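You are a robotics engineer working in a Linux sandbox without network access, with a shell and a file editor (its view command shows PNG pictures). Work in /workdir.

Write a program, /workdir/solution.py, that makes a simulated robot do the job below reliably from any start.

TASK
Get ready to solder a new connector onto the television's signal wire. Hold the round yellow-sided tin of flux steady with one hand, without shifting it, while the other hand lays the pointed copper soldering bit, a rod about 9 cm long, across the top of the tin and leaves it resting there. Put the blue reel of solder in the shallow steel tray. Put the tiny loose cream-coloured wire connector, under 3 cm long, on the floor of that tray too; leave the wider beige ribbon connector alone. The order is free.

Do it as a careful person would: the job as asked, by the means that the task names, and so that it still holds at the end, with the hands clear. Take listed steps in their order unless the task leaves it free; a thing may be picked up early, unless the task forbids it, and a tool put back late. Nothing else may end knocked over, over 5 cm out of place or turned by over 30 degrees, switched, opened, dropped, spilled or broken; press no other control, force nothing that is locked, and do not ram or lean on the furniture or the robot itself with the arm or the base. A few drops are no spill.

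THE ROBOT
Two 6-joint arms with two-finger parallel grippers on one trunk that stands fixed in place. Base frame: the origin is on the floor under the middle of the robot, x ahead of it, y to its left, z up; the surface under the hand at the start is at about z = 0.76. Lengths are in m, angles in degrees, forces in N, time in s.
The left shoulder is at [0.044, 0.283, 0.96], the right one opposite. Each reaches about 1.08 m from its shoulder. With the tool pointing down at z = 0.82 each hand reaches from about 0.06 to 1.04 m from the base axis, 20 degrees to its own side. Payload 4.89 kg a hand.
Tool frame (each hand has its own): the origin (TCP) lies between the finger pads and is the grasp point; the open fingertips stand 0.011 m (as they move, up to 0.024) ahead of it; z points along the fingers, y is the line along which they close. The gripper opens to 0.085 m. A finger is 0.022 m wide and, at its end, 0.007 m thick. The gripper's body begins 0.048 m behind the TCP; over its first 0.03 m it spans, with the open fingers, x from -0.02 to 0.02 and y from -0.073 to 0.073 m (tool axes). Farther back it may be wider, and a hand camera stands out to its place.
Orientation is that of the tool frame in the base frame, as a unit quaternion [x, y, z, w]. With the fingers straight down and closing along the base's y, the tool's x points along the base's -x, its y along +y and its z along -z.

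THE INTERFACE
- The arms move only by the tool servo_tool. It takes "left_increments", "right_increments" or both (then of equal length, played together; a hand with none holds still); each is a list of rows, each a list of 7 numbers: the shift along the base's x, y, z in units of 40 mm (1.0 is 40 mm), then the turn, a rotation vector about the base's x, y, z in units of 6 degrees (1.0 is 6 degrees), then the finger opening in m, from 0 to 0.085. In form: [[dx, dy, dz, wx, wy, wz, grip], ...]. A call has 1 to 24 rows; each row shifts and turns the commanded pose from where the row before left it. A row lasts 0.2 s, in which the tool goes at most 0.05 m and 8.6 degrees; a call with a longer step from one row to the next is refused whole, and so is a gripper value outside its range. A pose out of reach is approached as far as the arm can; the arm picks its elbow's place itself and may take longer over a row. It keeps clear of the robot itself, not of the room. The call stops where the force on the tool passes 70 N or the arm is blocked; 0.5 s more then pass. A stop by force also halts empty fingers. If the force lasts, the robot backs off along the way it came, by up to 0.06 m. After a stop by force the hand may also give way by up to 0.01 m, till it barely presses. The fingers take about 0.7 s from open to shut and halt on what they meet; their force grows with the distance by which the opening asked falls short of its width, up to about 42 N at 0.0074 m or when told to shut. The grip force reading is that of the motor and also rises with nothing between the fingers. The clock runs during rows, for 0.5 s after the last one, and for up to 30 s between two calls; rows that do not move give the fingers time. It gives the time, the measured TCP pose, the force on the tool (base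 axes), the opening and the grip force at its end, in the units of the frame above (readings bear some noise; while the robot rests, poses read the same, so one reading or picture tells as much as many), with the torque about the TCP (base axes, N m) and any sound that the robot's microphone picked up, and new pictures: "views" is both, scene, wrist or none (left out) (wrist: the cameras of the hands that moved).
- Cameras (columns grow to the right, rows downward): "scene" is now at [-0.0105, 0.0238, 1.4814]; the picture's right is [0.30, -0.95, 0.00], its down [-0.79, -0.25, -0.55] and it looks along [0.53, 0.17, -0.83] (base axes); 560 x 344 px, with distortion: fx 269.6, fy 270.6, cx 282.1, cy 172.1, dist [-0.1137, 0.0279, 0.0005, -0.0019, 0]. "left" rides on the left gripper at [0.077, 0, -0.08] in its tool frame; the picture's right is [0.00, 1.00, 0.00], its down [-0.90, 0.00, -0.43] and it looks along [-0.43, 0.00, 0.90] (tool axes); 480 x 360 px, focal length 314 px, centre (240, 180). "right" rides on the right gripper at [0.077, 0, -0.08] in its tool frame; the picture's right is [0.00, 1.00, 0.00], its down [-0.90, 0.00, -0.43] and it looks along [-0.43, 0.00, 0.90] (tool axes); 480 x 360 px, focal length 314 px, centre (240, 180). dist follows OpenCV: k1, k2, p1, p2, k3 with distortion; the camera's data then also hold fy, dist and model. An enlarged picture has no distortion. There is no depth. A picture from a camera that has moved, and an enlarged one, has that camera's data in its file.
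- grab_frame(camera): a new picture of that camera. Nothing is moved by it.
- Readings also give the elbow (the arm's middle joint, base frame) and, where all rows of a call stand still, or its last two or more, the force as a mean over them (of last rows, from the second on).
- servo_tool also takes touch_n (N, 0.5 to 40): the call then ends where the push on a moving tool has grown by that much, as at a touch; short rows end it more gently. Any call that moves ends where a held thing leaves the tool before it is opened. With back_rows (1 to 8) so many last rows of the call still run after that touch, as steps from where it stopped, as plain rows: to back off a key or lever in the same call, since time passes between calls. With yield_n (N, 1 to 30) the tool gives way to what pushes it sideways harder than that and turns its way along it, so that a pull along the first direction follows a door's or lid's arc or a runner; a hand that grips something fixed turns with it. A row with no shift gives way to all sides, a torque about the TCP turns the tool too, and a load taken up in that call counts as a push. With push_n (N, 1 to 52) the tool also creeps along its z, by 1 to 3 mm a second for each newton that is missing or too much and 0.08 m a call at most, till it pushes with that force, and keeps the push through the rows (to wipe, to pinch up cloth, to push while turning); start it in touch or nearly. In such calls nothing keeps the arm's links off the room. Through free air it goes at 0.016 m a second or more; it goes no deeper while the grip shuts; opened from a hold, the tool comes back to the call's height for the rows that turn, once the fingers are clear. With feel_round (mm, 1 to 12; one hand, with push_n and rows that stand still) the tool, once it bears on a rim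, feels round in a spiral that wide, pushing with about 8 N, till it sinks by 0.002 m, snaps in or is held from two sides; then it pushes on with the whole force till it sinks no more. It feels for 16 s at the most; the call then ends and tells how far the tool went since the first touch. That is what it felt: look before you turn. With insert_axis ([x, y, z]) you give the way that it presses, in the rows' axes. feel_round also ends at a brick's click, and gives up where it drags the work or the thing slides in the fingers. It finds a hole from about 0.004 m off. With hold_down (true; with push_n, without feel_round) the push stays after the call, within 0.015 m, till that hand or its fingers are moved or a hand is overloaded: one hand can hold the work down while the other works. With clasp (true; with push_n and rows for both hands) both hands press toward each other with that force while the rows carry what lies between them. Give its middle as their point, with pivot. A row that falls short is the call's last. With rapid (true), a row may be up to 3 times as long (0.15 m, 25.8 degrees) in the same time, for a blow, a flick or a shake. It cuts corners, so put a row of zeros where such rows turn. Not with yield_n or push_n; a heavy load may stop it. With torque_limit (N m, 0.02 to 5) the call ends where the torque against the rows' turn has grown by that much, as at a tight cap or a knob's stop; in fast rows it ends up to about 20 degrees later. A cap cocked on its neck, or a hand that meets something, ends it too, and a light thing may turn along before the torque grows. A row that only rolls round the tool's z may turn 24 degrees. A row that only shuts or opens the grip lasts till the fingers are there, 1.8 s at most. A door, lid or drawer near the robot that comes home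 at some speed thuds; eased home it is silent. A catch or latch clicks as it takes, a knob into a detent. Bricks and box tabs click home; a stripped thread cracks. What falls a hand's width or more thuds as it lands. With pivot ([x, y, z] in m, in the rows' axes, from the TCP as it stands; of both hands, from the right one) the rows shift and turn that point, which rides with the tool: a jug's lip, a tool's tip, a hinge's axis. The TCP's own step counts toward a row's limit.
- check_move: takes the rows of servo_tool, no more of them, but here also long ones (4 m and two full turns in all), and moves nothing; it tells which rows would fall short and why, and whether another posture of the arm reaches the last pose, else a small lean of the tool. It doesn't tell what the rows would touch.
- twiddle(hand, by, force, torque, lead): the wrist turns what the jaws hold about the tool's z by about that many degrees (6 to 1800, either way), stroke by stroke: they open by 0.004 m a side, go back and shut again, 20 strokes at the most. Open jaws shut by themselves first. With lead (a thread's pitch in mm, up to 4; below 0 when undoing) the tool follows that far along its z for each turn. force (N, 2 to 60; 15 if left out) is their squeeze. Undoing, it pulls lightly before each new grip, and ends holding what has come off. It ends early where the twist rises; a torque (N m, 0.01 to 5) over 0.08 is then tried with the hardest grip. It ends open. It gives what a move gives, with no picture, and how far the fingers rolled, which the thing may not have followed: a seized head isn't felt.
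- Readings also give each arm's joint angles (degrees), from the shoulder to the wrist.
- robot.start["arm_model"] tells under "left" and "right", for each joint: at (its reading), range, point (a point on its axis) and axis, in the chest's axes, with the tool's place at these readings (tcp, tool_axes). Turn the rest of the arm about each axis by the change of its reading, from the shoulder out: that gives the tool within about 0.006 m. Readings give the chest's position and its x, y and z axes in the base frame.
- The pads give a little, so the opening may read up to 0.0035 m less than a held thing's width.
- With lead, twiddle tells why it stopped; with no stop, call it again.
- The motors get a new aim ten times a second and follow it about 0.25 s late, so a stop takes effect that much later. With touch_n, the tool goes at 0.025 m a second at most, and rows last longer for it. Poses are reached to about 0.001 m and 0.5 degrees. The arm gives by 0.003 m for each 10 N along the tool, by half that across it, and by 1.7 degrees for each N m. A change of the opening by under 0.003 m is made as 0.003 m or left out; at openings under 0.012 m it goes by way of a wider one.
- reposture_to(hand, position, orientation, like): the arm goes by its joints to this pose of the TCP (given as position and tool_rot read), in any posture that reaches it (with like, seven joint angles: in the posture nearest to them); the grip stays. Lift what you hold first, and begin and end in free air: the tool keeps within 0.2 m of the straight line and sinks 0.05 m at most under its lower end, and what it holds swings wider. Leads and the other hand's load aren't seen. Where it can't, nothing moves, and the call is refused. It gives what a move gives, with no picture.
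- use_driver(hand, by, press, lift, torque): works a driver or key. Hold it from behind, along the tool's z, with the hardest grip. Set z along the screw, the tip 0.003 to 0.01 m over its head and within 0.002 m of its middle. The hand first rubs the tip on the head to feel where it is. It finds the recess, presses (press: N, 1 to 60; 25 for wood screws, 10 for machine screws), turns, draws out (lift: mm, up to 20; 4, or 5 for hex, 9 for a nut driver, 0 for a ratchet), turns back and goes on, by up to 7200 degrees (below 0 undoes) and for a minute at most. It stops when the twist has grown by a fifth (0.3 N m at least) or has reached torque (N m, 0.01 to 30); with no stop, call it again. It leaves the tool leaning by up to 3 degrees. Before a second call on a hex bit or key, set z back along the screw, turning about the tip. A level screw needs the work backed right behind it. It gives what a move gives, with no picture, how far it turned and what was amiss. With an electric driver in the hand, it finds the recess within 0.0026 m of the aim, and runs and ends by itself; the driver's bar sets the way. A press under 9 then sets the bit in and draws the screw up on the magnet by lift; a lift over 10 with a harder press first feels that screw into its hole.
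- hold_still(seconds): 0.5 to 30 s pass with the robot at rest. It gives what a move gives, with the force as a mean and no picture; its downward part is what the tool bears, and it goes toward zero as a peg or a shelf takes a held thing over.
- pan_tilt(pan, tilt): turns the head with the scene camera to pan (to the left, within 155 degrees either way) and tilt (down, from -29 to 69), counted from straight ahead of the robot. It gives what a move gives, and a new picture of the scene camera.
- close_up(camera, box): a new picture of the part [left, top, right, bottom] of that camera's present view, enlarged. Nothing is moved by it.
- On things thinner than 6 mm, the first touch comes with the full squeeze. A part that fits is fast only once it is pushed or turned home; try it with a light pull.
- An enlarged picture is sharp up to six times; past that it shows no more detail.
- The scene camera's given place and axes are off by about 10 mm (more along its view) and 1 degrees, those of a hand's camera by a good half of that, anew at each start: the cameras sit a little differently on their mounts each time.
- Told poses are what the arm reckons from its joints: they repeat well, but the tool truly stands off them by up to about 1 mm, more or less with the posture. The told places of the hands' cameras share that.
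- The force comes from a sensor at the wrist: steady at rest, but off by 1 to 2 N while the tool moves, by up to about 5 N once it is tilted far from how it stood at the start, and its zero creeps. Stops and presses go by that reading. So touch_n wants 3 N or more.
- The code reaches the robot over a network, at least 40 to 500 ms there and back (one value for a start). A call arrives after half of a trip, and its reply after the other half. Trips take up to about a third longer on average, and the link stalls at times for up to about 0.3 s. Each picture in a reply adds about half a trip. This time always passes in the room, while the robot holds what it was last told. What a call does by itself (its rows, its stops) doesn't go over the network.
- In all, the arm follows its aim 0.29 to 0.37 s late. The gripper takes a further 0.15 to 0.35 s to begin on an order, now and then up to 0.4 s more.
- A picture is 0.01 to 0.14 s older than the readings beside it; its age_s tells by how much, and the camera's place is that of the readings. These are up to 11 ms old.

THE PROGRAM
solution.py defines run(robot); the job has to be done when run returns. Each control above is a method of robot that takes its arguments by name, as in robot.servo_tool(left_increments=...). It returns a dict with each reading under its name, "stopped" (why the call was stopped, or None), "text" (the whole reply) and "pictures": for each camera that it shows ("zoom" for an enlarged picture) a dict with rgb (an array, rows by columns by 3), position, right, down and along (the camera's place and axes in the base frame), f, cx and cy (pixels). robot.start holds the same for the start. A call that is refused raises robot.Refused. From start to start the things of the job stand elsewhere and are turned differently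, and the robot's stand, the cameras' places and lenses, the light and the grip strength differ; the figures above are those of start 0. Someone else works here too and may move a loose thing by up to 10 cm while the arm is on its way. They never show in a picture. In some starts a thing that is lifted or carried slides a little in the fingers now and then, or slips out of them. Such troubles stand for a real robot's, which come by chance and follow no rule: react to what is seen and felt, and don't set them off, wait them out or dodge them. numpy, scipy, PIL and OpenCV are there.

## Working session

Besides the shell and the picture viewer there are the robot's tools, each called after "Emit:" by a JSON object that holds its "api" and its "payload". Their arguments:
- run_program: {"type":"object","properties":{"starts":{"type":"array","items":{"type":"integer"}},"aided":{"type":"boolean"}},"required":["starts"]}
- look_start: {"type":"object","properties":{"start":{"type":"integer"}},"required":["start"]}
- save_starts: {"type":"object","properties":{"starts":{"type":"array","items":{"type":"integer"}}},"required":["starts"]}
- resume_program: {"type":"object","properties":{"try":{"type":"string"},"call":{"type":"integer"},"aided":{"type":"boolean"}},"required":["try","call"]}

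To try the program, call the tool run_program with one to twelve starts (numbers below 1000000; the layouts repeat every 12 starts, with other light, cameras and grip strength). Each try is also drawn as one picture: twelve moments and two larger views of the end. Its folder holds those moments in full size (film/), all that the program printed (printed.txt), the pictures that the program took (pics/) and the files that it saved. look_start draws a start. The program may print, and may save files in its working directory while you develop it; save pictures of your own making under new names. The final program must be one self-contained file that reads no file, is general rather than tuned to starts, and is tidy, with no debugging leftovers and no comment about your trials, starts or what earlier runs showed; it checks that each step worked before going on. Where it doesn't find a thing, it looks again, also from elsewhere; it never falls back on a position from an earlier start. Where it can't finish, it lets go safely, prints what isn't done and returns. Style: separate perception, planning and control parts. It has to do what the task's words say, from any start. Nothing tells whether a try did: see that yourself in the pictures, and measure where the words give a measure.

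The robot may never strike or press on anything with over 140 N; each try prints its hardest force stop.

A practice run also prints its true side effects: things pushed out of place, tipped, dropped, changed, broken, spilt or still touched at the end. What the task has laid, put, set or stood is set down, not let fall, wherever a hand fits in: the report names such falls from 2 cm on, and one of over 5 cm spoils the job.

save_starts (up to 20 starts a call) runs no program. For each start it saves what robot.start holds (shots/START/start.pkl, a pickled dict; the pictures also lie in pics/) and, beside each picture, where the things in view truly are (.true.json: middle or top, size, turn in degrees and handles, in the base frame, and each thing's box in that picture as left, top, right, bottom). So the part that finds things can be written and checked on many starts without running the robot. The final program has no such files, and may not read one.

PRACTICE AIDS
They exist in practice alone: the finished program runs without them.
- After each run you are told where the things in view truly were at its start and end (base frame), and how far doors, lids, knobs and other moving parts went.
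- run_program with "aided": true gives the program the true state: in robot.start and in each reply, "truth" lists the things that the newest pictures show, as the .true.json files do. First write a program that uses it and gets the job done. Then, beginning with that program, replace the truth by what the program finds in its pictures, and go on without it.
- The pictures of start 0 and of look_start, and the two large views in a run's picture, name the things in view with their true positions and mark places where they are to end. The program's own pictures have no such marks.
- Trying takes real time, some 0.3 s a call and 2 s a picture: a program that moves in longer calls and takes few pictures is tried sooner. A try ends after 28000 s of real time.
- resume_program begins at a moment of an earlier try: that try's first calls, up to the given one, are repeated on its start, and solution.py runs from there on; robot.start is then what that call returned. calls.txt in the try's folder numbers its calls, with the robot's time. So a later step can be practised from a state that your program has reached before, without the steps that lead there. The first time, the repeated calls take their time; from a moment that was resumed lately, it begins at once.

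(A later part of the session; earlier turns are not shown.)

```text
truly, at the end (base frame, m): flux tin middle [0.491, 0.063, 0.769], turned 159.0 degrees; copper soldering bit middle [0.491, 0.063, 0.782], turned -91.0 degrees; solder reel middle [0.858, -0.174, 0.777], turned -94.0 degrees; parts tray top [0.86, -0.17, 0.763], turned -95.0 degrees; cream wire connector middle [0.845, -0.198, 0.767], turned -110.0 degrees; far socket switch middle [0.505, -0.327, 0.798], turned to -10.0 degrees (shut -10.0, open 10.0); middle socket switch middle [0.467, -0.305, 0.798], turned to -10.0 degrees (shut -10.0, open 10.0); heat sink middle [0.566, -0.276, 0.775], turned -40.0 degrees; red slider middle [0.496, -0.195, 0.774], slid to -0.0 (shut 0.0, open 0.012); black plug adapter middle [0.449, -0.336, 0.812], turned -30.0 degrees; disc capacitor middle [0.562, -0.184, 0.762], turned -70.0 degrees; disc capacitor middle [0.545, -0.173, 0.762], turned -150.0 degrees; black jumper wire middle [0.542, -0.178, 0.761]; slide switch middle [0.498, -0.196, 0.765], turned -4.0 degrees; disc capacitor middle [0.529, -0.179, 0.762], turned 157.0 degrees; screw middle [0.504, -0.227, 0.762], turned 150.0 degrees
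truly, parts that move: tester switch turns from -10 (shut) to 10 (open) degrees: -10 at the start, -10 to -10 on the way, -10 at the end; far socket switch turns from -10 (shut) to 10 (open) degrees: -10 at the start, -10 to -10 on the way, -10 at the end; middle socket switch turns from -10 (shut) to 10 (open) degrees: -10 at the start, -10 to -10 on the way, -10 at the end; near socket switch turns from -10 (shut) to 10 (open) degrees: -10 at the start, -10 to -10 on the way, -10 at the end; red slider slides from 0 (shut) to 12 (open) mm: -0 at the start, -0 to -0 on the way, -0 at the end; black test button slides from 0 (shut) to 1 (open) mm: -0 at the start, -0 to -0 on the way, -0 at the end; sprung battery contact slides from 0 (shut) to 4 (open) mm: -0 at the start, -0 to -0 on the way, -0 at the end; bench drawer slides from 0 (shut) to 330 (open) mm: 216 at the start, 216 to 216 on the way, 216 at the end
Setback: the held thing slipped out of the fingers.
Setback: the held thing slipped out of the fingers.
Setback: the held thing slipped out of the fingers.
Done.

start 70: the program ran to its end; ended at 180 s after 98 calls; force stops 0; side effects: none; picture: runs/034_start70/film.png
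truly, at the start (base frame, m): flux tin middle [0.522, 0.129, 0.769], turned -22.0 degrees; copper soldering bit middle [0.46, 0.218, 0.765], turned -90.0 degrees; solder reel middle [0.664, 0.062, 0.773], turned -166.0 degrees; parts tray top [0.86, -0.12, 0.763], turned -95.0 degrees; cream wire connector middle [0.595, 0.089, 0.763], turned -6.0 degrees; far socket switch middle [0.505, -0.277, 0.798], turned to -10.0 degrees (shut -10.0, open 10.0); heat sink middle [0.566, -0.226, 0.775], turned -40.0 degrees; neck board harness middle [0.566, 0.392, 0.874]; black plug adapter middle [0.449, -0.286, 0.812], turned -30.0 degrees; screw middle [0.535, -0.177, 0.762], turned -140.0 degrees; iron rest middle [0.73, -0.235, 0.782], turned -2.0 degrees; anode lead middle [0.683, 0.37, 0.897]; disc capacitor middle [0.562, -0.134, 0.762], turned -70.0 degrees; tester switch middle [0.687, -0.085, 0.795], turned to -10.0 degrees (shut -10.0, open 10.0); AV line tester middle [0.7, -0.12, 0.777], turned -86.0 degrees; soldering iron middle [0.5, -0.229, 0.773], turned -33.0 degrees
truly, at the end (base frame, m): flux tin middle [0.523, 0.129, 0.769], turned -21.0 degrees; copper soldering bit middle [0.52, 0.13, 0.782], turned -81.0 degrees; solder reel middle [0.859, -0.117, 0.777], turned 85.0 degrees; parts tray top [0.86, -0.12, 0.763], turned -95.0 degrees; cream wire connector middle [0.874, -0.093, 0.767], turned 71.0 degrees; far socket switch middle [0.505, -0.277, 0.798], turned to -10.0 degrees (shut -10.0, open 10.0); black plug adapter middle [0.449, -0.286, 0.812], turned -30.0 degrees; middle socket switch middle [0.467, -0.255, 0.798], turned to -10.0 degrees (shut -10.0, open 10.0); heat sink middle [0.566, -0.226, 0.775], turned -40.0 degrees; orange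 iron plug middle [0.416, -0.26, 0.808], turned -30.0 degrees; screw middle [0.535, -0.177, 0.762], turned -140.0 degrees; soldering iron middle [0.5, -0.229, 0.773], turned -33.0 degrees; red slider middle [0.496, -0.145, 0.774], slid to -0.0 (shut 0.0, open 0.012); screw middle [0.504, -0.177, 0.762], turned 150.0 degrees; extension board middle [0.457, -0.272, 0.778], turned -30.0 degrees; slide switch middle [0.498, -0.146, 0.765], turned -4.0 degrees
truly, parts that move: far socket switch turns from -10 (shut) to 10 (open) degrees: -10 at the start, -10 to -10 on the way, -10 at the end; tester switch turns from -10 (shut) to 10 (open) degrees: -10 at the start, -10 to -10 on the way, -10 at the end; red slider slides from 0 (shut) to 12 (open) mm: -0 at the start, -0 to -0 on the way, -0 at the end; bench drawer slides from 0 (shut) to 330 (open) mm: 216 at the start, 216 to 216 on the way, 216 at the end; black test button slides from 0 (shut) to 1 (open) mm: -0 at the start, -0 to -0 on the way, -0 at the end; sprung battery contact slides from 0 (shut) to 4 (open) mm: -0 at the start, -0 to -0 on the way, -0 at the end; middle socket switch turns from -10 (shut) to 10 (open) degrees: -10 at the start, -10 to -10 on the way, -10 at the end
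Done.

start 71: the program ran to its end; ended at 310 s after 144 calls; force stops 0; side effects: none; picture: runs/034_start71/film.png
truly, at the start (base frame, m): flux tin middle [0.504, 0.058, 0.768], turned -90.0 degrees; copper soldering bit middle [0.46, 0.168, 0.765], turned -90.0 degrees; solder reel middle [0.691, 0.008, 0.773], turned 160.0 degrees; parts tray top [0.86, -0.17, 0.763], turned -95.0 degrees; cream wire connector middle [0.441, 0.061, 0.763], turned -100.0 degrees; anode lead middle [0.683, 0.32, 0.897]; neck board harness middle [0.566, 0.342, 0.874]; yoke harness middle [0.652, 0.367, 0.867]; TV main board middle [0.647, 0.294, 0.807], turned -57.0 degrees; opened television middle [0.644, 0.408, 0.926], turned -57.0 degrees; tester switch middle [0.687, -0.135, 0.795], turned to -10.0 degrees (shut -10.0, open 10.0); ribbon connector middle [0.591, 0.179, 0.769], turned -13.0 degrees; AV line tester middle [0.7, -0.17, 0.777], turned -86.0 degrees; pink high-voltage wire middle [0.597, 0.16, 0.766]; iron rest middle [0.73, -0.285, 0.782], turned -2.0 degrees; red speaker wire middle [0.544, 0.487, 0.781]
truly, at the end (base frame, m): flux tin middle [0.503, 0.058, 0.768], turned -90.0 degrees; copper soldering bit middle [0.502, 0.06, 0.781], turned -89.0 degrees; solder reel middle [0.858, -0.17, 0.777], turned 84.0 degrees; parts tray top [0.86, -0.17, 0.763], turned -95.0 degrees; cream wire connector middle [0.873, -0.142, 0.767], turned -140.0 degrees; far socket switch middle [0.505, -0.327, 0.798], turned to -10.0 degrees (shut -10.0, open 10.0); heat sink middle [0.566, -0.276, 0.775], turned -40.0 degrees; middle socket switch middle [0.467, -0.305, 0.798], turned to -10.0 degrees (shut -10.0, open 10.0); red slider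 middle [0.496, -0.195, 0.774], slid to -0.0 (shut 0.0, open 0.012); black plug adapter middle [0.449, -0.336, 0.812], turned -30.0 degrees; disc capacitor middle [0.562, -0.184, 0.762], turned -70.0 degrees; disc capacitor middle [0.545, -0.173, 0.762], turned -150.0 degrees; black jumper wire middle [0.542, -0.178, 0.761]; slide switch middle [0.498, -0.196, 0.765], turned -4.0 degrees; disc capacitor middle [0.529, -0.179, 0.762], turned 157.0 degrees; screw middle [0.504, -0.227, 0.762], turned 150.0 degrees
truly, parts that move: tester switch turns from -10 (shut) to 10 (open) degrees: -10 at the start, -10 to -10 on the way, -10 at the end; red slider slides from 0 (shut) to 12 (open) mm: -0 at the start, -0 to -0 on the way, -0 at the end; black test button slides from 0 (shut) to 1 (open) mm: -0 at the start, -0 to -0 on the way, -0 at the end; sprung battery contact slides from 0 (shut) to 4 (open) mm: -0 at the start, -0 to -0 on the way, -0 at the end; bench drawer slides from 0 (shut) to 330 (open) mm: 216 at the start, 216 to 216 on the way, 216 at the end; far socket switch turns from -10 (shut) to 10 (open) degrees: -10 at the start, -10 to -10 on the way, -10 at the end; middle socket switch turns from -10 (shut) to 10 (open) degrees: -10 at the start, -10 to -10 on the way, -10 at the end
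Setback: the held thing slipped out of the fingers.
Done.

start 72: the program ran to its end; ended at 191 s after 98 calls; force stops 0; side effects: none; picture: runs/034_start72/film.png
truly, at the start (base frame, m): flux tin middle [0.483, 0.061, 0.769], turned -108.0 degrees; copper soldering bit middle [0.46, 0.169, 0.765], turned -90.0 degrees; solder reel middle [0.69, 0.036, 0.773], turned 171.0 degrees; parts tray top [0.86, -0.17, 0.763], turned -95.0 degrees; cream wire connector middle [0.502, 0.12, 0.763], turned -180.0 degrees; neck board harness middle [0.566, 0.343, 0.874]; anode lead middle [0.683, 0.32, 0.897]; yoke harness middle [0.652, 0.367, 0.867]; TV main board middle [0.647, 0.294, 0.807], turned -57.0 degrees; ribbon connector middle [0.591, 0.179, 0.769], turned -13.0 degrees; red slider middle [0.496, -0.195, 0.774], slid to -0.0 (shut 0.0, open 0.012); pink high-voltage wire middle [0.597, 0.16, 0.766]; middle socket switch middle [0.467, -0.305, 0.798], turned to -10.0 degrees (shut -10.0, open 10.0); black plug adapter middle [0.449, -0.336, 0.812], turned -30.0 degrees; slide switch middle [0.498, -0.196, 0.765], turned -4.0 degrees; near socket switch middle [0.431, -0.284, 0.798], turned to -10.0 degrees (shut -10.0, open 10.0)
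truly, at the end (base frame, m): flux tin middle [0.483, 0.061, 0.769], turned -108.0 degrees; copper soldering bit middle [0.482, 0.062, 0.782], turned -89.0 degrees; solder reel middle [0.859, -0.17, 0.777], turned 85.0 degrees; parts tray top [0.86, -0.17, 0.763], turned -95.0 degrees; cream wire connector middle [0.872, -0.142, 0.767], turned -140.0 degrees; far socket switch middle [0.505, -0.327, 0.798], turned to -10.0 degrees (shut -10.0, open 10.0); middle socket switch middle [0.467, -0.305, 0.798], turned to -10.0 degrees (shut -10.0, open 10.0); heat sink middle [0.566, -0.276, 0.775], turned -40.0 degrees; red slider middle [0.496, -0.195, 0.774], slid to -0.0 (shut 0.0, open 0.012); black plug adapter middle [0.449, -0.336, 0.812], turned -30.0 degrees; screw middle [0.535, -0.227, 0.762], turned -140.0 degrees; disc capacitor middle [0.562, -0.184, 0.762], turned -70.0 degrees; disc capacitor middle [0.545, -0.172, 0.762], turned -150.0 degrees; black jumper wire middle [0.542, -0.178, 0.761]; slide switch middle [0.498, -0.196, 0.765], turned -4.0 degrees; disc capacitor middle [0.529, -0.179, 0.762], turned 157.0 degrees
truly, parts that move: red slider slides from 0 (shut) to 12 (open) mm: -0 at the start, -0 to -0 on the way, -0 at the end; middle socket switch turns from -10 (shut) to 10 (open) degrees: -10 at the start, -10 to -10 on the way, -10 at the end; near socket switch turns from -10 (shut) to 10 (open) degrees: -10 at the start, -10 to -10 on the way, -10 at the end; far socket switch turns from -10 (shut) to 10 (open) degrees: -10 at the start, -10 to -10 on the way, -10 at the end; tester switch turns from -10 (shut) to 10 (open) degrees: -10 at the start, -10 to -10 on the way, -10 at the end; black test button slides from 0 (shut) to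 1 (open) mm: -0 at the start, -0 to -0 on the way, -0 at the end; sprung battery contact slides from 0 (shut) to 4 (open) mm: -0 at the start, -0 to -0 on the way, -0 at the end; bench drawer slides from 0 (shut) to 330 (open) mm: 216 at the start, 216 to 216 on the way, 216 at the end
Done.

start 73: the program ran to its end; ended at 320 s after 141 calls; force stops 0; side effects: none; picture: runs/034_start73/film.png
truly, at the start (base frame, m): flux tin middle [0.487, 0.11, 0.769], turned -144.0 degrees; copper soldering bit middle [0.46, 0.218, 0.765], turned -90.0 degrees; solder reel middle [0.704, 0.063, 0.773], turned -100.0 degrees; parts tray top [0.86, -0.12, 0.763], turned -95.0 degrees; anode lead middle [0.683, 0.37, 0.897]; neck board harness middle [0.566, 0.392, 0.874]; yoke harness middle [0.652, 0.417, 0.867]; TV main board middle [0.647, 0.344, 0.807], turned -57.0 degrees; opened television middle [0.644, 0.458, 0.926], turned -57.0 degrees; ribbon connector middle [0.591, 0.229, 0.769], turned -13.0 degrees; red slider middle [0.496, -0.145, 0.774], slid to -0.0 (shut 0.0, open 0.012); pink high-voltage wire middle [0.597, 0.21, 0.766]; disc capacitor middle [0.545, -0.123, 0.762], turned -150.0 degrees; disc capacitor middle [0.529, -0.129, 0.762], turned 157.0 degrees; slide switch middle [0.498, -0.146, 0.765], turned -4.0 degrees; disc capacitor middle [0.562, -0.134, 0.762], turned -70.0 degrees
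truly, at the end (base frame, m): flux tin middle [0.487, 0.11, 0.769], turned -144.0 degrees; copper soldering bit middle [0.488, 0.111, 0.782], turned -90.0 degrees; solder reel middle [0.861, -0.124, 0.777], turned -93.0 degrees; parts tray top [0.86, -0.12, 0.763], turned -95.0 degrees; cream wire connector middle [0.848, -0.149, 0.767], turned 56.0 degrees; far socket switch middle [0.505, -0.277, 0.798], turned to -10.0 degrees (shut -10.0, open 10.0); black plug adapter middle [0.449, -0.286, 0.812], turned -30.0 degrees; middle socket switch middle [0.467, -0.255, 0.798], turned to -10.0 degrees (shut -10.0, open 10.0); heat sink middle [0.566, -0.226, 0.775], turned -40.0 degrees; orange iron plug middle [0.416, -0.26, 0.808], turned -30.0 degrees; near socket switch middle [0.431, -0.234, 0.798], turned to -10.0 degrees (shut -10.0, open 10.0); soldering iron middle [0.5, -0.229, 0.773], turned -33.0 degrees; red slider middle [0.496, -0.145, 0.774], slid to -0.0 (shut 0.0, open 0.012); screw middle [0.504, -0.177, 0.762], turned 150.0 degrees; extension board middle [0.457, -0.272, 0.778], turned -30.0 degrees; slide switch middle [0.498, -0.146, 0.765], turned -4.0 degrees
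truly, parts that move: red slider slides from 0 (shut) to 12 (open) mm: -0 at the start, -0 to -0 on the way, -0 at the end; far socket switch turns from -10 (shut) to 10 (open) degrees: -10 at the start, -10 to -10 on the way, -10 at the end; middle socket switch turns from -10 (shut) to 10 (open) degrees: -10 at the start, -10 to -10 on the way, -10 at the end; near socket switch turns from -10 (shut) to 10 (open) degrees: -10 at the start, -10 to -10 on the way, -10 at the end; tester switch turns from -10 (shut) to 10 (open) degrees: -10 at the start, -10 to -10 on the way, -10 at the end; black test button slides from 0 (shut) to 1 (open) mm: -0 at the start, -0 to -0 on the way, -0 at the end; sprung battery contact slides from 0 (shut) to 4 (open) mm: -0 at the start, -0 to -0 on the way, -0 at the end; bench drawer slides from 0 (shut) to 330 (open) mm: 216 at the start, 216 to 216 on the way, 216 at the end
Setback: the reel of solder is not where it should be.
Done.

start 74: the program ran to its end; ended at 319 s after 166 calls; force stops 0; side effects: none; picture: runs/034_start74/film.png
truly, at the start (base frame, m): flux tin middle [0.481, 0.026, 0.77], turned -14.0 degrees; copper soldering bit middle [0.46, 0.118, 0.765], turned -90.0 degrees; solder reel middle [0.673, -0.029, 0.773], turned 104.0 degrees; parts tray top [0.86, -0.22, 0.763], turned -95.0 degrees; cream wire connector middle [0.596, -0.006, 0.763], turned 90.0 degrees; anode lead middle [0.683, 0.27, 0.897]; neck board harness middle [0.566, 0.292, 0.874]; yoke harness middle [0.652, 0.317, 0.867]; TV main board middle [0.647, 0.244, 0.807], turned -57.0 degrees; opened television middle [0.644, 0.358, 0.926], turned -57.0 degrees; ribbon connector middle [0.591, 0.129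, 0.769], turned -13.0 degrees; pink high-voltage wire middle [0.597, 0.11, 0.766]; tester switch middle [0.687, -0.185, 0.795], turned to -10.0 degrees (shut -10.0, open 10.0); AV line tester middle [0.7, -0.22, 0.777], turned -86.0 degrees; red speaker wire middle [0.544, 0.437, 0.781]; white signal wire middle [0.562, 0.039, 0.765]
truly, at the end (base frame, m): flux tin middle [0.48, 0.027, 0.77], turned -14.0 degrees; copper soldering bit middle [0.479, 0.029, 0.783], turned -90.0 degrees; solder reel middle [0.857, -0.212, 0.777], turned 64.0 degrees; parts tray top [0.86, -0.22, 0.763], turned -95.0 degrees; cream wire connector middle [0.874, -0.191, 0.767], turned 56.0 degrees; neck board harness middle [0.566, 0.292, 0.874]; red slider middle [0.496, -0.245, 0.774], slid to -0.0 (shut 0.0, open 0.012); disc capacitor middle [0.562, -0.234, 0.762], turned -70.0 degrees; disc capacitor middle [0.545, -0.223, 0.762], turned -150.0 degrees; screw middle [0.556, -0.195, 0.762], turned 100.0 degrees; black jumper wire middle [0.542, -0.228, 0.761]; disc capacitor middle [0.529, -0.229, 0.762], turned 157.0 degrees; disc capacitor middle [0.528, -0.215, 0.762], turned 180.0 degrees; tester switch middle [0.687, -0.185, 0.795], turned to -10.0 degrees (shut -10.0, open 10.0); screw middle [0.52, -0.203, 0.762], turned 131.0 degrees; screw middle [0.589, -0.176, 0.762], turned 130.0 degrees
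truly, parts that move: tester switch turns from -10 (shut) to 10 (open) degrees: -10 at the start, -10 to -10 on the way, -10 at the end; middle socket switch turns from -10 (shut) to 10 (open) degrees: -10 at the start, -10 to -10 on the way, -10 at the end; far socket switch turns from -10 (shut) to 10 (open) degrees: -10 at the start, -10 to -10 on the way, -10 at the end; red slider slides from 0 (shut) to 12 (open) mm: -0 at the start, -0 to -0 on the way, -0 at the end; black test button slides from 0 (shut) to 1 (open) mm: -0 at the start, -0 to -0 on the way, -0 at the end; sprung battery contact slides from 0 (shut) to 4 (open) mm: -0 at the start, -0 to -0 on the way, -0 at the end; bench drawer slides from 0 (shut) to 330 (open) mm: 216 at the start, 216 to 216 on the way, 216 at the end
Setback: the held thing slipped out of the fingers.
Done.

start 75: the program ran to its end; ended at 176 s after 98 calls; force stops 0; side effects: none; picture: runs/034_start75/film.png
truly, at the start (base frame, m): flux tin middle [0.483, 0.061, 0.769], turned 31.0 degrees; copper soldering bit middle [0.46, 0.168, 0.765], turned -90.0 degrees; solder reel middle [0.703, 0.029, 0.773], turned 90.0 degrees; parts tray top [0.86, -0.17, 0.763], turned -95.0 degrees; cream wire connector middle [0.413, 0.094, 0.763], turned -117.0 degrees; anode lead middle [0.683, 0.32, 0.897]; neck board harness middle [0.566, 0.342, 0.874]; tester switch middle [0.687, -0.135, 0.795], turned to -10.0 degrees (shut -10.0, open 10.0); yoke harness middle [0.652, 0.367, 0.867]; AV line tester middle [0.7, -0.17, 0.777], turned -86.0 degrees; iron rest middle [0.73, -0.285, 0.782], turned -2.0 degrees; heat sink middle [0.566, -0.276, 0.775], turned -40.0 degrees; screw middle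 [0.589, -0.126, 0.762], turned 130.0 degrees; TV main board middle [0.647, 0.294, 0.807], turned -57.0 degrees; black jumper wire middle [0.542, -0.178, 0.761]; brass wool tip cleaner middle [0.66, -0.065, 0.773], turned -90.0 degrees
truly, at the end (base frame, m): flux tin middle [0.481, 0.061, 0.77], turned 32.0 degrees; copper soldering bit middle [0.484, 0.059, 0.782], turned -88.0 degrees; solder reel middle [0.858, -0.17, 0.777], turned 84.0 degrees; parts tray top [0.86, -0.17, 0.763], turned -95.0 degrees; cream wire connector middle [0.873, -0.142, 0.767], turned -140.0 degrees; far socket switch middle [0.505, -0.327, 0.798], turned to -10.0 degrees (shut -10.0, open 10.0); middle socket switch middle [0.467, -0.305, 0.798], turned to -10.0 degrees (shut -10.0, open 10.0); heat sink middle [0.566, -0.276, 0.775], turned -40.0 degrees; red slider middle [0.496, -0.195, 0.774], slid to -0.0 (shut 0.0, open 0.012); black plug adapter middle [0.449, -0.336, 0.812], turned -30.0 degrees; screw middle [0.535, -0.227, 0.762], turned -140.0 degrees; disc capacitor middle [0.562, -0.184, 0.762], turned -70.0 degrees; slide switch middle [0.498, -0.196, 0.765], turned -4.0 degrees; disc capacitor middle [0.545, -0.173, 0.762], turned -150.0 degrees; black jumper wire middle [0.542, -0.178, 0.761]; disc capacitor middle [0.529, -0.179, 0.762], turned 157.0 degrees
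truly, parts that move: tester switch turns from -10 (shut) to 10 (open) degrees: -10 at the start, -10 to -10 on the way, -10 at the end; red slider slides from 0 (shut) to 12 (open) mm: -0 at the start, -0 to -0 on the way, -0 at the end; black test button slides from 0 (shut) to 1 (open) mm: -0 at the start, -0 to -0 on the way, -0 at the end; sprung battery contact slides from 0 (shut) to 4 (open) mm: -0 at the start, -0 to -0 on the way, -0 at the end; bench drawer slides from 0 (shut) to 330 (open) mm: 216 at the start, 216 to 216 on the way, 216 at the end; red power key slides from 0 (shut) to 1 (open) mm: -0 at the start, -0 to -0 on the way, -0 at the end; number 3 key slides from 0 (shut) to 1 (open) mm: -0 at the start, -0 to -0 on the way, -0 at the end; number 6 key slides from 0 (shut) to 1 (open) mm: -0 at the start, -0 to -0 on the way, -0 at the end
Done.

start 76: the program ran to its end; ended at 212 s after 98 calls; force stops 0; side effects: none; picture: runs/034_start76/film.png
truly, at the start (base frame, m): flux tin middle [0.504, 0.084, 0.769], turned 97.0 degrees; copper soldering bit middle [0.51, 0.168, 0.765], turned -90.0 degrees; solder reel middle [0.729, 0.024, 0.773], turned -154.0 degrees; parts tray top [0.91, -0.17, 0.763], turned -95.0 degrees; cream wire connector middle [0.579, 0.011, 0.763], turned -110.0 degrees; anode lead middle [0.733, 0.32, 0.897]; opened television middle [0.694, 0.408, 0.926], turned -57.0 degrees; yoke harness middle [0.702, 0.367, 0.867]; neck board harness middle [0.616, 0.342, 0.874]; TV main board middle [0.697, 0.294, 0.807], turned -57.0 degrees; red slider middle [0.546, -0.195, 0.774], slid to -0.0 (shut 0.0, open 0.012); near socket switch middle [0.481, -0.284, 0.798], turned to -10.0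 degrees (shut -10.0, open 10.0); slide switch middle [0.548, -0.196, 0.765], turned -4.0 degrees; orange iron plug middle [0.466, -0.31, 0.808], turned -30.0 degrees; disc capacitor middle [0.556, -0.152, 0.762], turned -20.0 degrees; disc capacitor middle [0.551, -0.133, 0.762], turned -81.0 degrees
truly, at the end (base frame, m): flux tin middle [0.505, 0.084, 0.769], turned 97.0 degrees; copper soldering bit middle [0.504, 0.087, 0.782], turned -89.0 degrees; solder reel middle [0.911, -0.169, 0.777], turned 83.0 degrees; parts tray top [0.91, -0.17, 0.763], turned -95.0 degrees; cream wire connector middle [0.924, -0.142, 0.767], turned -95.0 degrees; black plug adapter middle [0.499, -0.336, 0.812], turned -30.0 degrees; middle socket switch middle [0.517, -0.305, 0.798], turned to -10.0 degrees (shut -10.0, open 10.0); orange iron plug middle [0.466, -0.31, 0.808], turned -30.0 degrees; near socket switch middle [0.481, -0.284, 0.798], turned to -10.0 degrees (shut -10.0, open 10.0); far socket switch middle [0.555, -0.327, 0.798], turned to -10.0 degrees (shut -10.0, open 10.0); red slider middle [0.546, -0.195, 0.774], slid to -0.0 (shut 0.0, open 0.012); soldering iron middle [0.55, -0.279, 0.773], turned -33.0 degrees; slide switch middle [0.548, -0.196, 0.765], turned -4.0 degrees; silver capacitor middle [0.511, -0.221, 0.767], turned -60.0 degrees; screw middle [0.554, -0.227, 0.762], turned 150.0 degrees; heat sink middle [0.616, -0.276, 0.775], turned -40.0 degrees
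truly, parts that move: red slider slides from 0 (shut) to 12 (open) mm: -0 at the start, -0 to -0 on the way, -0 at the end; near socket switch turns from -10 (shut) to 10 (open) degrees: -10 at the start, -10 to -10 on the way, -10 at the end; middle socket switch turns from -10 (shut) to 10 (open) degrees: -10 at the start, -10 to -10 on the way, -10 at the end; far socket switch turns from -10 (shut) to 10 (open) degrees: -10 at the start, -10 to -10 on the way, -10 at the end; number 3 key slides from 0 (shut) to 1 (open) mm: -0 at the start, -0 to -0 on the way, -0 at the end; tester switch turns from -10 (shut) to 10 (open) degrees: -10 at the start, -10 to -10 on the way, -10 at the end; black test button slides from 0 (shut) to 1 (open) mm: -0 at the start, -0 to -0 on the way, -0 at the end; sprung battery contact slides from 0 (shut) to 4 (open) mm: -0 at the start, -0 to -0 on the way, -0 at the end
Done.

start 77: the program ran to its end; ended at 185 s after 97 calls; force stops 0; side effects: none; picture: runs/034_start77/film.png
truly, at the start (base frame, m): flux tin middle [0.534, 0.058, 0.769], turned -128.0 degrees; copper soldering bit middle [0.51, 0.168, 0.765], turned -90.0 degrees; solder reel middle [0.74, 0.034, 0.773], turned 176.0 degrees; parts tray top [0.91, -0.17, 0.763], turned -95.0 degrees; opened television middle [0.694, 0.408, 0.926], turned -57.0 degrees; anode lead middle [0.733, 0.32, 0.897]; neck board harness middle [0.616, 0.342, 0.874]; heat sink middle [0.616, -0.276, 0.775], turned -40.0 degrees; iron rest middle [0.78, -0.285, 0.782], turned -2.0 degrees; TV main board middle [0.697, 0.294, 0.807], turned -57.0 degrees; tester switch middle [0.737, -0.135, 0.795], turned to -10.0 degrees (shut -10.0, open 10.0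); AV line tester middle [0.75, -0.17, 0.777], turned -86.0 degrees; disc capacitor middle [0.612, -0.184, 0.762], turned -70.0 degrees; middle socket switch middle [0.517, -0.305, 0.798], turned to -10.0 degrees (shut -10.0, open 10.0); black jumper wire middle [0.592, -0.178, 0.761]; disc capacitor middle [0.595, -0.173, 0.762], turned -150.0 degrees
truly, at the end (base frame, m): flux tin middle [0.534, 0.057, 0.769], turned -127.0 degrees; copper soldering bit middle [0.535, 0.057, 0.781], turned -88.0 degrees; solder reel middle [0.908, -0.168, 0.777], turned 84.0 degrees; parts tray top [0.91, -0.17, 0.763], turned -95.0 degrees; cream wire connector middle [0.923, -0.142, 0.767], turned 71.0 degrees; black plug adapter middle [0.499, -0.336, 0.812], turned -30.0 degrees; middle socket switch middle [0.517, -0.305, 0.798], turned to -10.0 degrees (shut -10.0, open 10.0); orange iron plug middle [0.466, -0.31, 0.808], turned -30.0 degrees; near socket switch middle [0.481, -0.284, 0.798], turned to -10.0 degrees (shut -10.0, open 10.0); far socket switch middle [0.555, -0.327, 0.798], turned to -10.0 degrees (shut -10.0, open 10.0); red slider middle [0.546, -0.195, 0.774], slid to -0.0 (shut 0.0, open 0.012); soldering iron middle [0.55, -0.279, 0.773], turned -33.0 degrees; slide switch middle [0.548, -0.196, 0.765], turned -4.0 degrees; silver capacitor middle [0.511, -0.221, 0.767], turned -60.0 degrees; screw middle [0.554, -0.227, 0.762], turned 150.0 degrees; heat sink middle [0.616, -0.276, 0.775], turned -40.0 degrees
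truly, parts that move: tester switch turns from -10 (shut) to 10 (open) degrees: -10 at the start, -10 to -10 on the way, -10 at the end; middle socket switch turns from -10 (shut) to 10 (open) degrees: -10 at the start, -10 to -10 on the way, -10 at the end; near socket switch turns from -10 (shut) to 10 (open) degrees: -10 at the start, -10 to -10 on the way, -10 at the end; red slider slides from 0 (shut) to 12 (open) mm: -0 at the start, -0 to -0 on the way, -0 at the end; number 3 key slides from 0 (shut) to 1 (open) mm: -0 at the start, -0 to -0 on the way, -0 at the end; black test button slides from 0 (shut) to 1 (open) mm: -0 at the start, -0 to -0 on the way, -0 at the end; sprung battery contact slides from 0 (shut) to 4 (open) mm: -0 at the start, -0 to -0 on the way, -0 at the end; bench drawer slides from 0 (shut) to 330 (open) mm: 216 at the start, 216 to 216 on the way, 216 at the end
Done.
```

View /workdir/runs/034_start66/film.png

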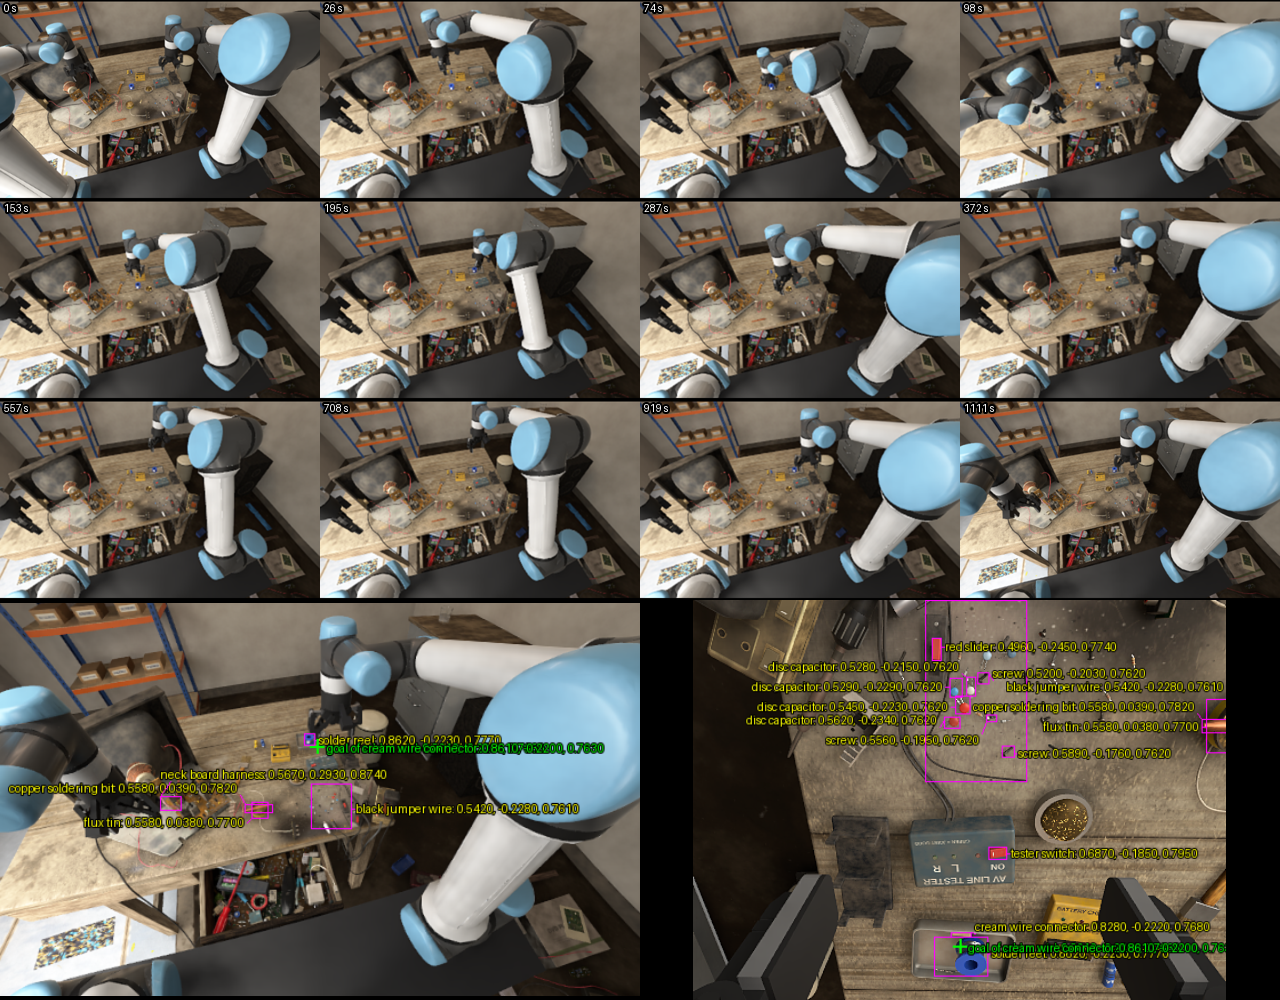

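```bash
cd /workdir; ls runs/034_start66/pics | grep png | sed 's/.png//; s/_left/L/; s/_right/R/; s/_zoom/z/' | tr '\n' ' '; echo; awk '{printf "%s:%d%s ", $1,$2,substr($4,1,1)}' runs/034_start66/calls.txt
```

```text
000L 000R 000_scene 004L 007L 009L 011L 014L 016L 020R 022R 024R 027R 029R 031R 034R 036R 038R 041R 044z 046z 061L 063L 065L 068L 070L 073L 077R 079R 081R 084R 086R 088R 090R 093R 095R 097R 100z 102z 108z 116z 117z 119z 122z 137L 139L 141L 143L 145L 147L 151R 153R 155R 157R 159R 161R 164R 166R 168R 170R 173z 175z 177z 179z 181z 183z 186z 188z 190z 192z 194z 196z 199z 201z 203z 205z 207z 209z 211z 213z 215z 218z 220z 222z 229L 231L 233L 235L 237L 239L 243R 245R 247R 249R 251R 253R 255R 257R 259R 261R 264z 266z 268z 270z 272z 274z 276z 278z 280z 282z 285z 287z 296L 298L 300L 302L 304L 307L 310R 312R 314R 316R 318R 320R 322R 324R 326R 328R 331z 333z 335z 337z 339z 341z 343z 345z 347z 349z 351z 353z 356z 358z 360z 362z 364z 366z 368z 370z 372z 374z 376z 378z 385L 387L 389L 391L 393L 395L 398R 400R 402R 404R 406R 408R 411R 413R 415R 417R 420z 422z 424z 426z 428z 430z 432z 434z 436z 438z 440z 442z 445z 446z 449z 451z 462L 464L 466L 468L 470L 472L 476R 478R 480R 482R 484R 486R 488R 490R 492R 494R 497z 499z 501z 503z 505z 507z 509z 511z 513z 515z 517z 519z 523z 525z 536L 538L 540L 542L 544L 546L 549R 551R 553R 555R 557R 559R 562R 564R 566R 568R 570z 572z 574z 576z 578z 581z 583z 585z 587z 589z 592z 594z 601z 603z 617z 618z 
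1:1s 2:3s 3:4s 4:4g 5:6s 6:6g 7:8s 8:8g 9:10s 10:10g 11:12s 12:12g 13:14s 14:14g 15:18s 16:20s 17:20g 18:22s 19:22g 20:23s 21:23g 22:26s 23:26g 24:27s 25:27g 26:29s 27:29g 28:31s 29:31g 30:33s 31:33g 32:35s 33:35g 34:37s 35:37g 36:69s 37:69c 38:70s 39:70c 40:71s 41:74s 42:75s 43:77s 44:79s 45:80s 46:82s 47:83s 48:85s 49:87s 50:88s 51:88g 52:90s 53:90g 54:92s 55:92g 56:94s 57:94g 58:96s 59:96g 60:98s 61:98g 62:102s 63:104s 64:104g 65:105s 66:106g 67:107s 68:107g 69:109s 70:110g 71:111s 72:111g 73:113s 74:113g 75:115s 76:115g 77:117s 78:117g 79:119s 80:119g 81:121s 82:121g 83:153s 84:153c 85:154s 86:154c 87:155s 88:158s 89:160s 90:164s 91:164c 92:167s 93:168s 94:169s 95:171s 96:172s 97:173s 98:173c 99:173c 100:182s 101:182c 102:183s 103:183c 104:185s 105:187s 106:189s 107:194s 108:195s 109:197s 110:198s 111:200s 112:200s 113:203s 114:205s 115:206s 116:206g 117:208s 118:208g 119:210s 120:210g 121:212s 122:212g 123:214s 124:214g 125:215s 126:215g 127:220s 128:221s 129:221g 130:223s 131:223g 132:224s 133:225g 134:227s 135:227g 136:229s 137:229g 138:230s 139:231g 140:232s 141:233g 142:235s 143:235g 144:236s 145:236g 146:238s 147:238g 148:271s 149:271c 150:273s 151:273c 152:276s 153:276c 154:279s 155:279c 156:282s 157:282c 158:284s 159:284c 160:287s 161:287c 162:288s 163:288c 164:291s 165:291c 166:293s 167:293c 168:296s 169:297c 170:299s 171:299c 172:308s 173:308c 174:311s 175:311c 176:312s 177:312c 178:314s 179:314c 180:316s 181:316c 182:318s 183:318c 184:320s 185:320c 186:322s 187:322c 188:324s 189:324c 190:326s 191:326c 192:328s 193:328c 194:330s 195:330c 196:352s 197:354s 198:355s 199:357s 200:358s 201:358g 202:360s 203:360g 204:362s 205:362g 206:364s 207:364g 208:366s 209:366g 210:367s 211:367g 212:372s 213:373s 214:374g 215:375s 216:375g 217:377s 218:377g 219:379s 220:379g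 221:381s 222:381g 223:383s 224:383g 225:385s 226:385g 227:387s 228:387g 229:389s 230:389g 231:391s 232:391g 233:423s 234:423c 235:426s 236:426c 237:428s 238:428c 239:430s 240:430c 241:431s 242:431c 243:433s 244:433c 245:435s 246:435c 247:437s 248:437c 249:440s 250:440c 251:441s 252:441c 253:475s 254:475c 255:476s 256:476c 257:477s 258:480s 259:482s 260:483s 261:484s 262:488s 263:490s 264:491s 265:491g 266:493s 267:493g 268:495s 269:495g 270:497s 271:497g 272:499s 273:499g 274:500s 275:500g 276:505s 277:506s 278:506g 279:508s 280:508g 281:510s 282:510g 283:512s 284:512g 285:514s 286:514g 287:516s 288:516g 289:518s 290:518g 291:520s 292:520g 293:521s 294:522g 295:523s 296:524g 297:556s 298:556c 299:558s 300:558c 301:560s 302:560c 303:562s 304:562c 305:564s 306:564c 307:566s 308:566c 309:568s 310:568c 311:571s 312:571c 313:573s 314:573c 315:574s 316:575c 317:577s 318:577c 319:579s 320:579c 321:589s 322:589c 323:592s 324:592c 325:594s 326:595c 327:596s 328:596c 329:598s 330:598c 331:600s 332:600c 333:602s 334:602c 335:604s 336:604c 337:606s 338:606c 339:608s 340:608c 341:611s 342:611c 343:612s 344:612c 345:635s 346:638s 347:639s 348:641s 349:642s 350:642g 351:644s 352:644g 353:646s 354:646g 355:648s 356:648g 357:650s 358:650g 359:652s 360:652g 361:656s 362:658s 363:658g 364:660s 365:660g 366:661s 367:661g 368:664s 369:664g 370:665s 371:665g 372:667s 373:667g 374:669s 375:669g 376:671s 377:671g 378:673s 379:673g 380:675s 381:675g 382:708s 383:708c 384:710s 385:710c 386:713s 387:713c 388:715s 389:715c 390:718s 391:718c 392:721s 393:721c 394:723s 395:723c 396:726s 397:726c 398:728s 399:728c 400:731s 401:731c 402:734s 403:734c 404:735s 405:735c 406:768s 407:768c 408:768c 409:772s 410:775s 411:775c 412:776s 413:776c 414:777s 415:780s 416:782s 417:783s 418:784s 419:786s 420:787s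 421:789s 422:793s 423:794s 424:794g 425:796s 426:796g 427:798s 428:798g 429:800s 430:800g 431:802s 432:802g 433:803s 434:803g 435:808s 436:809s 437:809g 438:811s 439:811g 440:812s 441:813g 442:815s 443:815g 444:817s 445:817g 446:818s 447:819g 448:820s 449:820g 450:823s 451:823g 452:824s 453:824g 454:826s 455:826g 456:859s 457:859c 458:861s 459:861c 460:863s 461:863c 462:865s 463:865c 464:868s 465:868c 466:871s 467:871c 468:873s 469:873c 470:876s 471:876c 472:879s 473:879c 474:881s 475:882c 476:885s 477:885c 478:887s 479:887c 480:919s 481:922s 482:922c 483:923s 484:924c 485:925s 486:928s 487:929s 488:931s 489:932s 490:933s 491:935s 492:936s 493:940s 494:941s 495:941g 496:943s 497:943g 498:945s 499:945g 500:947s 501:947g 502:949s 503:949g 504:950s 505:951g 506:955s 507:957s 508:957g 509:958s 510:958g 511:960s 512:960g 513:962s 514:963g 515:964s 516:964g 517:966s 518:966g 519:968s 520:968g 521:970s 522:970g 523:972s 524:972g 525:975s 526:975g 527:1008s 528:1008c 529:1010s 530:1010c 531:1013s 532:1013c 533:1015s 534:1015c 535:1018s 536:1018c 537:1021s 538:1021c 539:1022s 540:1022c 541:1025s 542:1025c 543:1027s 544:1027c 545:1030s 546:1030c 547:1063s 548:1066s 549:1066c 550:1067s 551:1067c 552:1069s 553:1071s 554:1073s 555:1075s 556:1078s 557:1078c 558:1079s 559:1079c 560:1080s 561:1083s 562:1085s 563:1090s 564:1091s 565:1092s 566:1094s 567:1095s 568:1096s 569:1098s 570:1102s 571:1103s 572:1105s 573:1105c 574:1105c 575:1109s 576:1111s 
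```

```bash
cd /workdir && cat > dev/pics.py <<'EOF'
import sys,glob
from PIL import Image, ImageDraw
run=sys.argv[1]; ns=sys.argv[2].split(','); cols=int(sys.argv[3]) if len(sys.argv)>3 else 4
w,h=1440//cols,1080//cols
m=Image.new('RGB',(1440,h*((len(ns)+cols-1)//cols)))
for i,n in enumerate(ns):
    f=glob.glob('/workdir/runs/%s/pics/%03d_*.png'%(run,int(n)))[0]
    im=Image.open(f).convert('RGB').resize((w,h)); ImageDraw.Draw(im).text((4,4),n,fill=(255,255,0)); m.paste(im,((i%cols)*w,(i//cols)*h))
m.save('/workdir/view/m.png')
EOF
python3 dev/pics.py 034_start66 119,122,168,173,179,186,192,199,205,211,218,222,264,270,276,282,285,287,326,331,420,426,432,438,445,446,449,451,492,497 5
```

```text
(no output)
```

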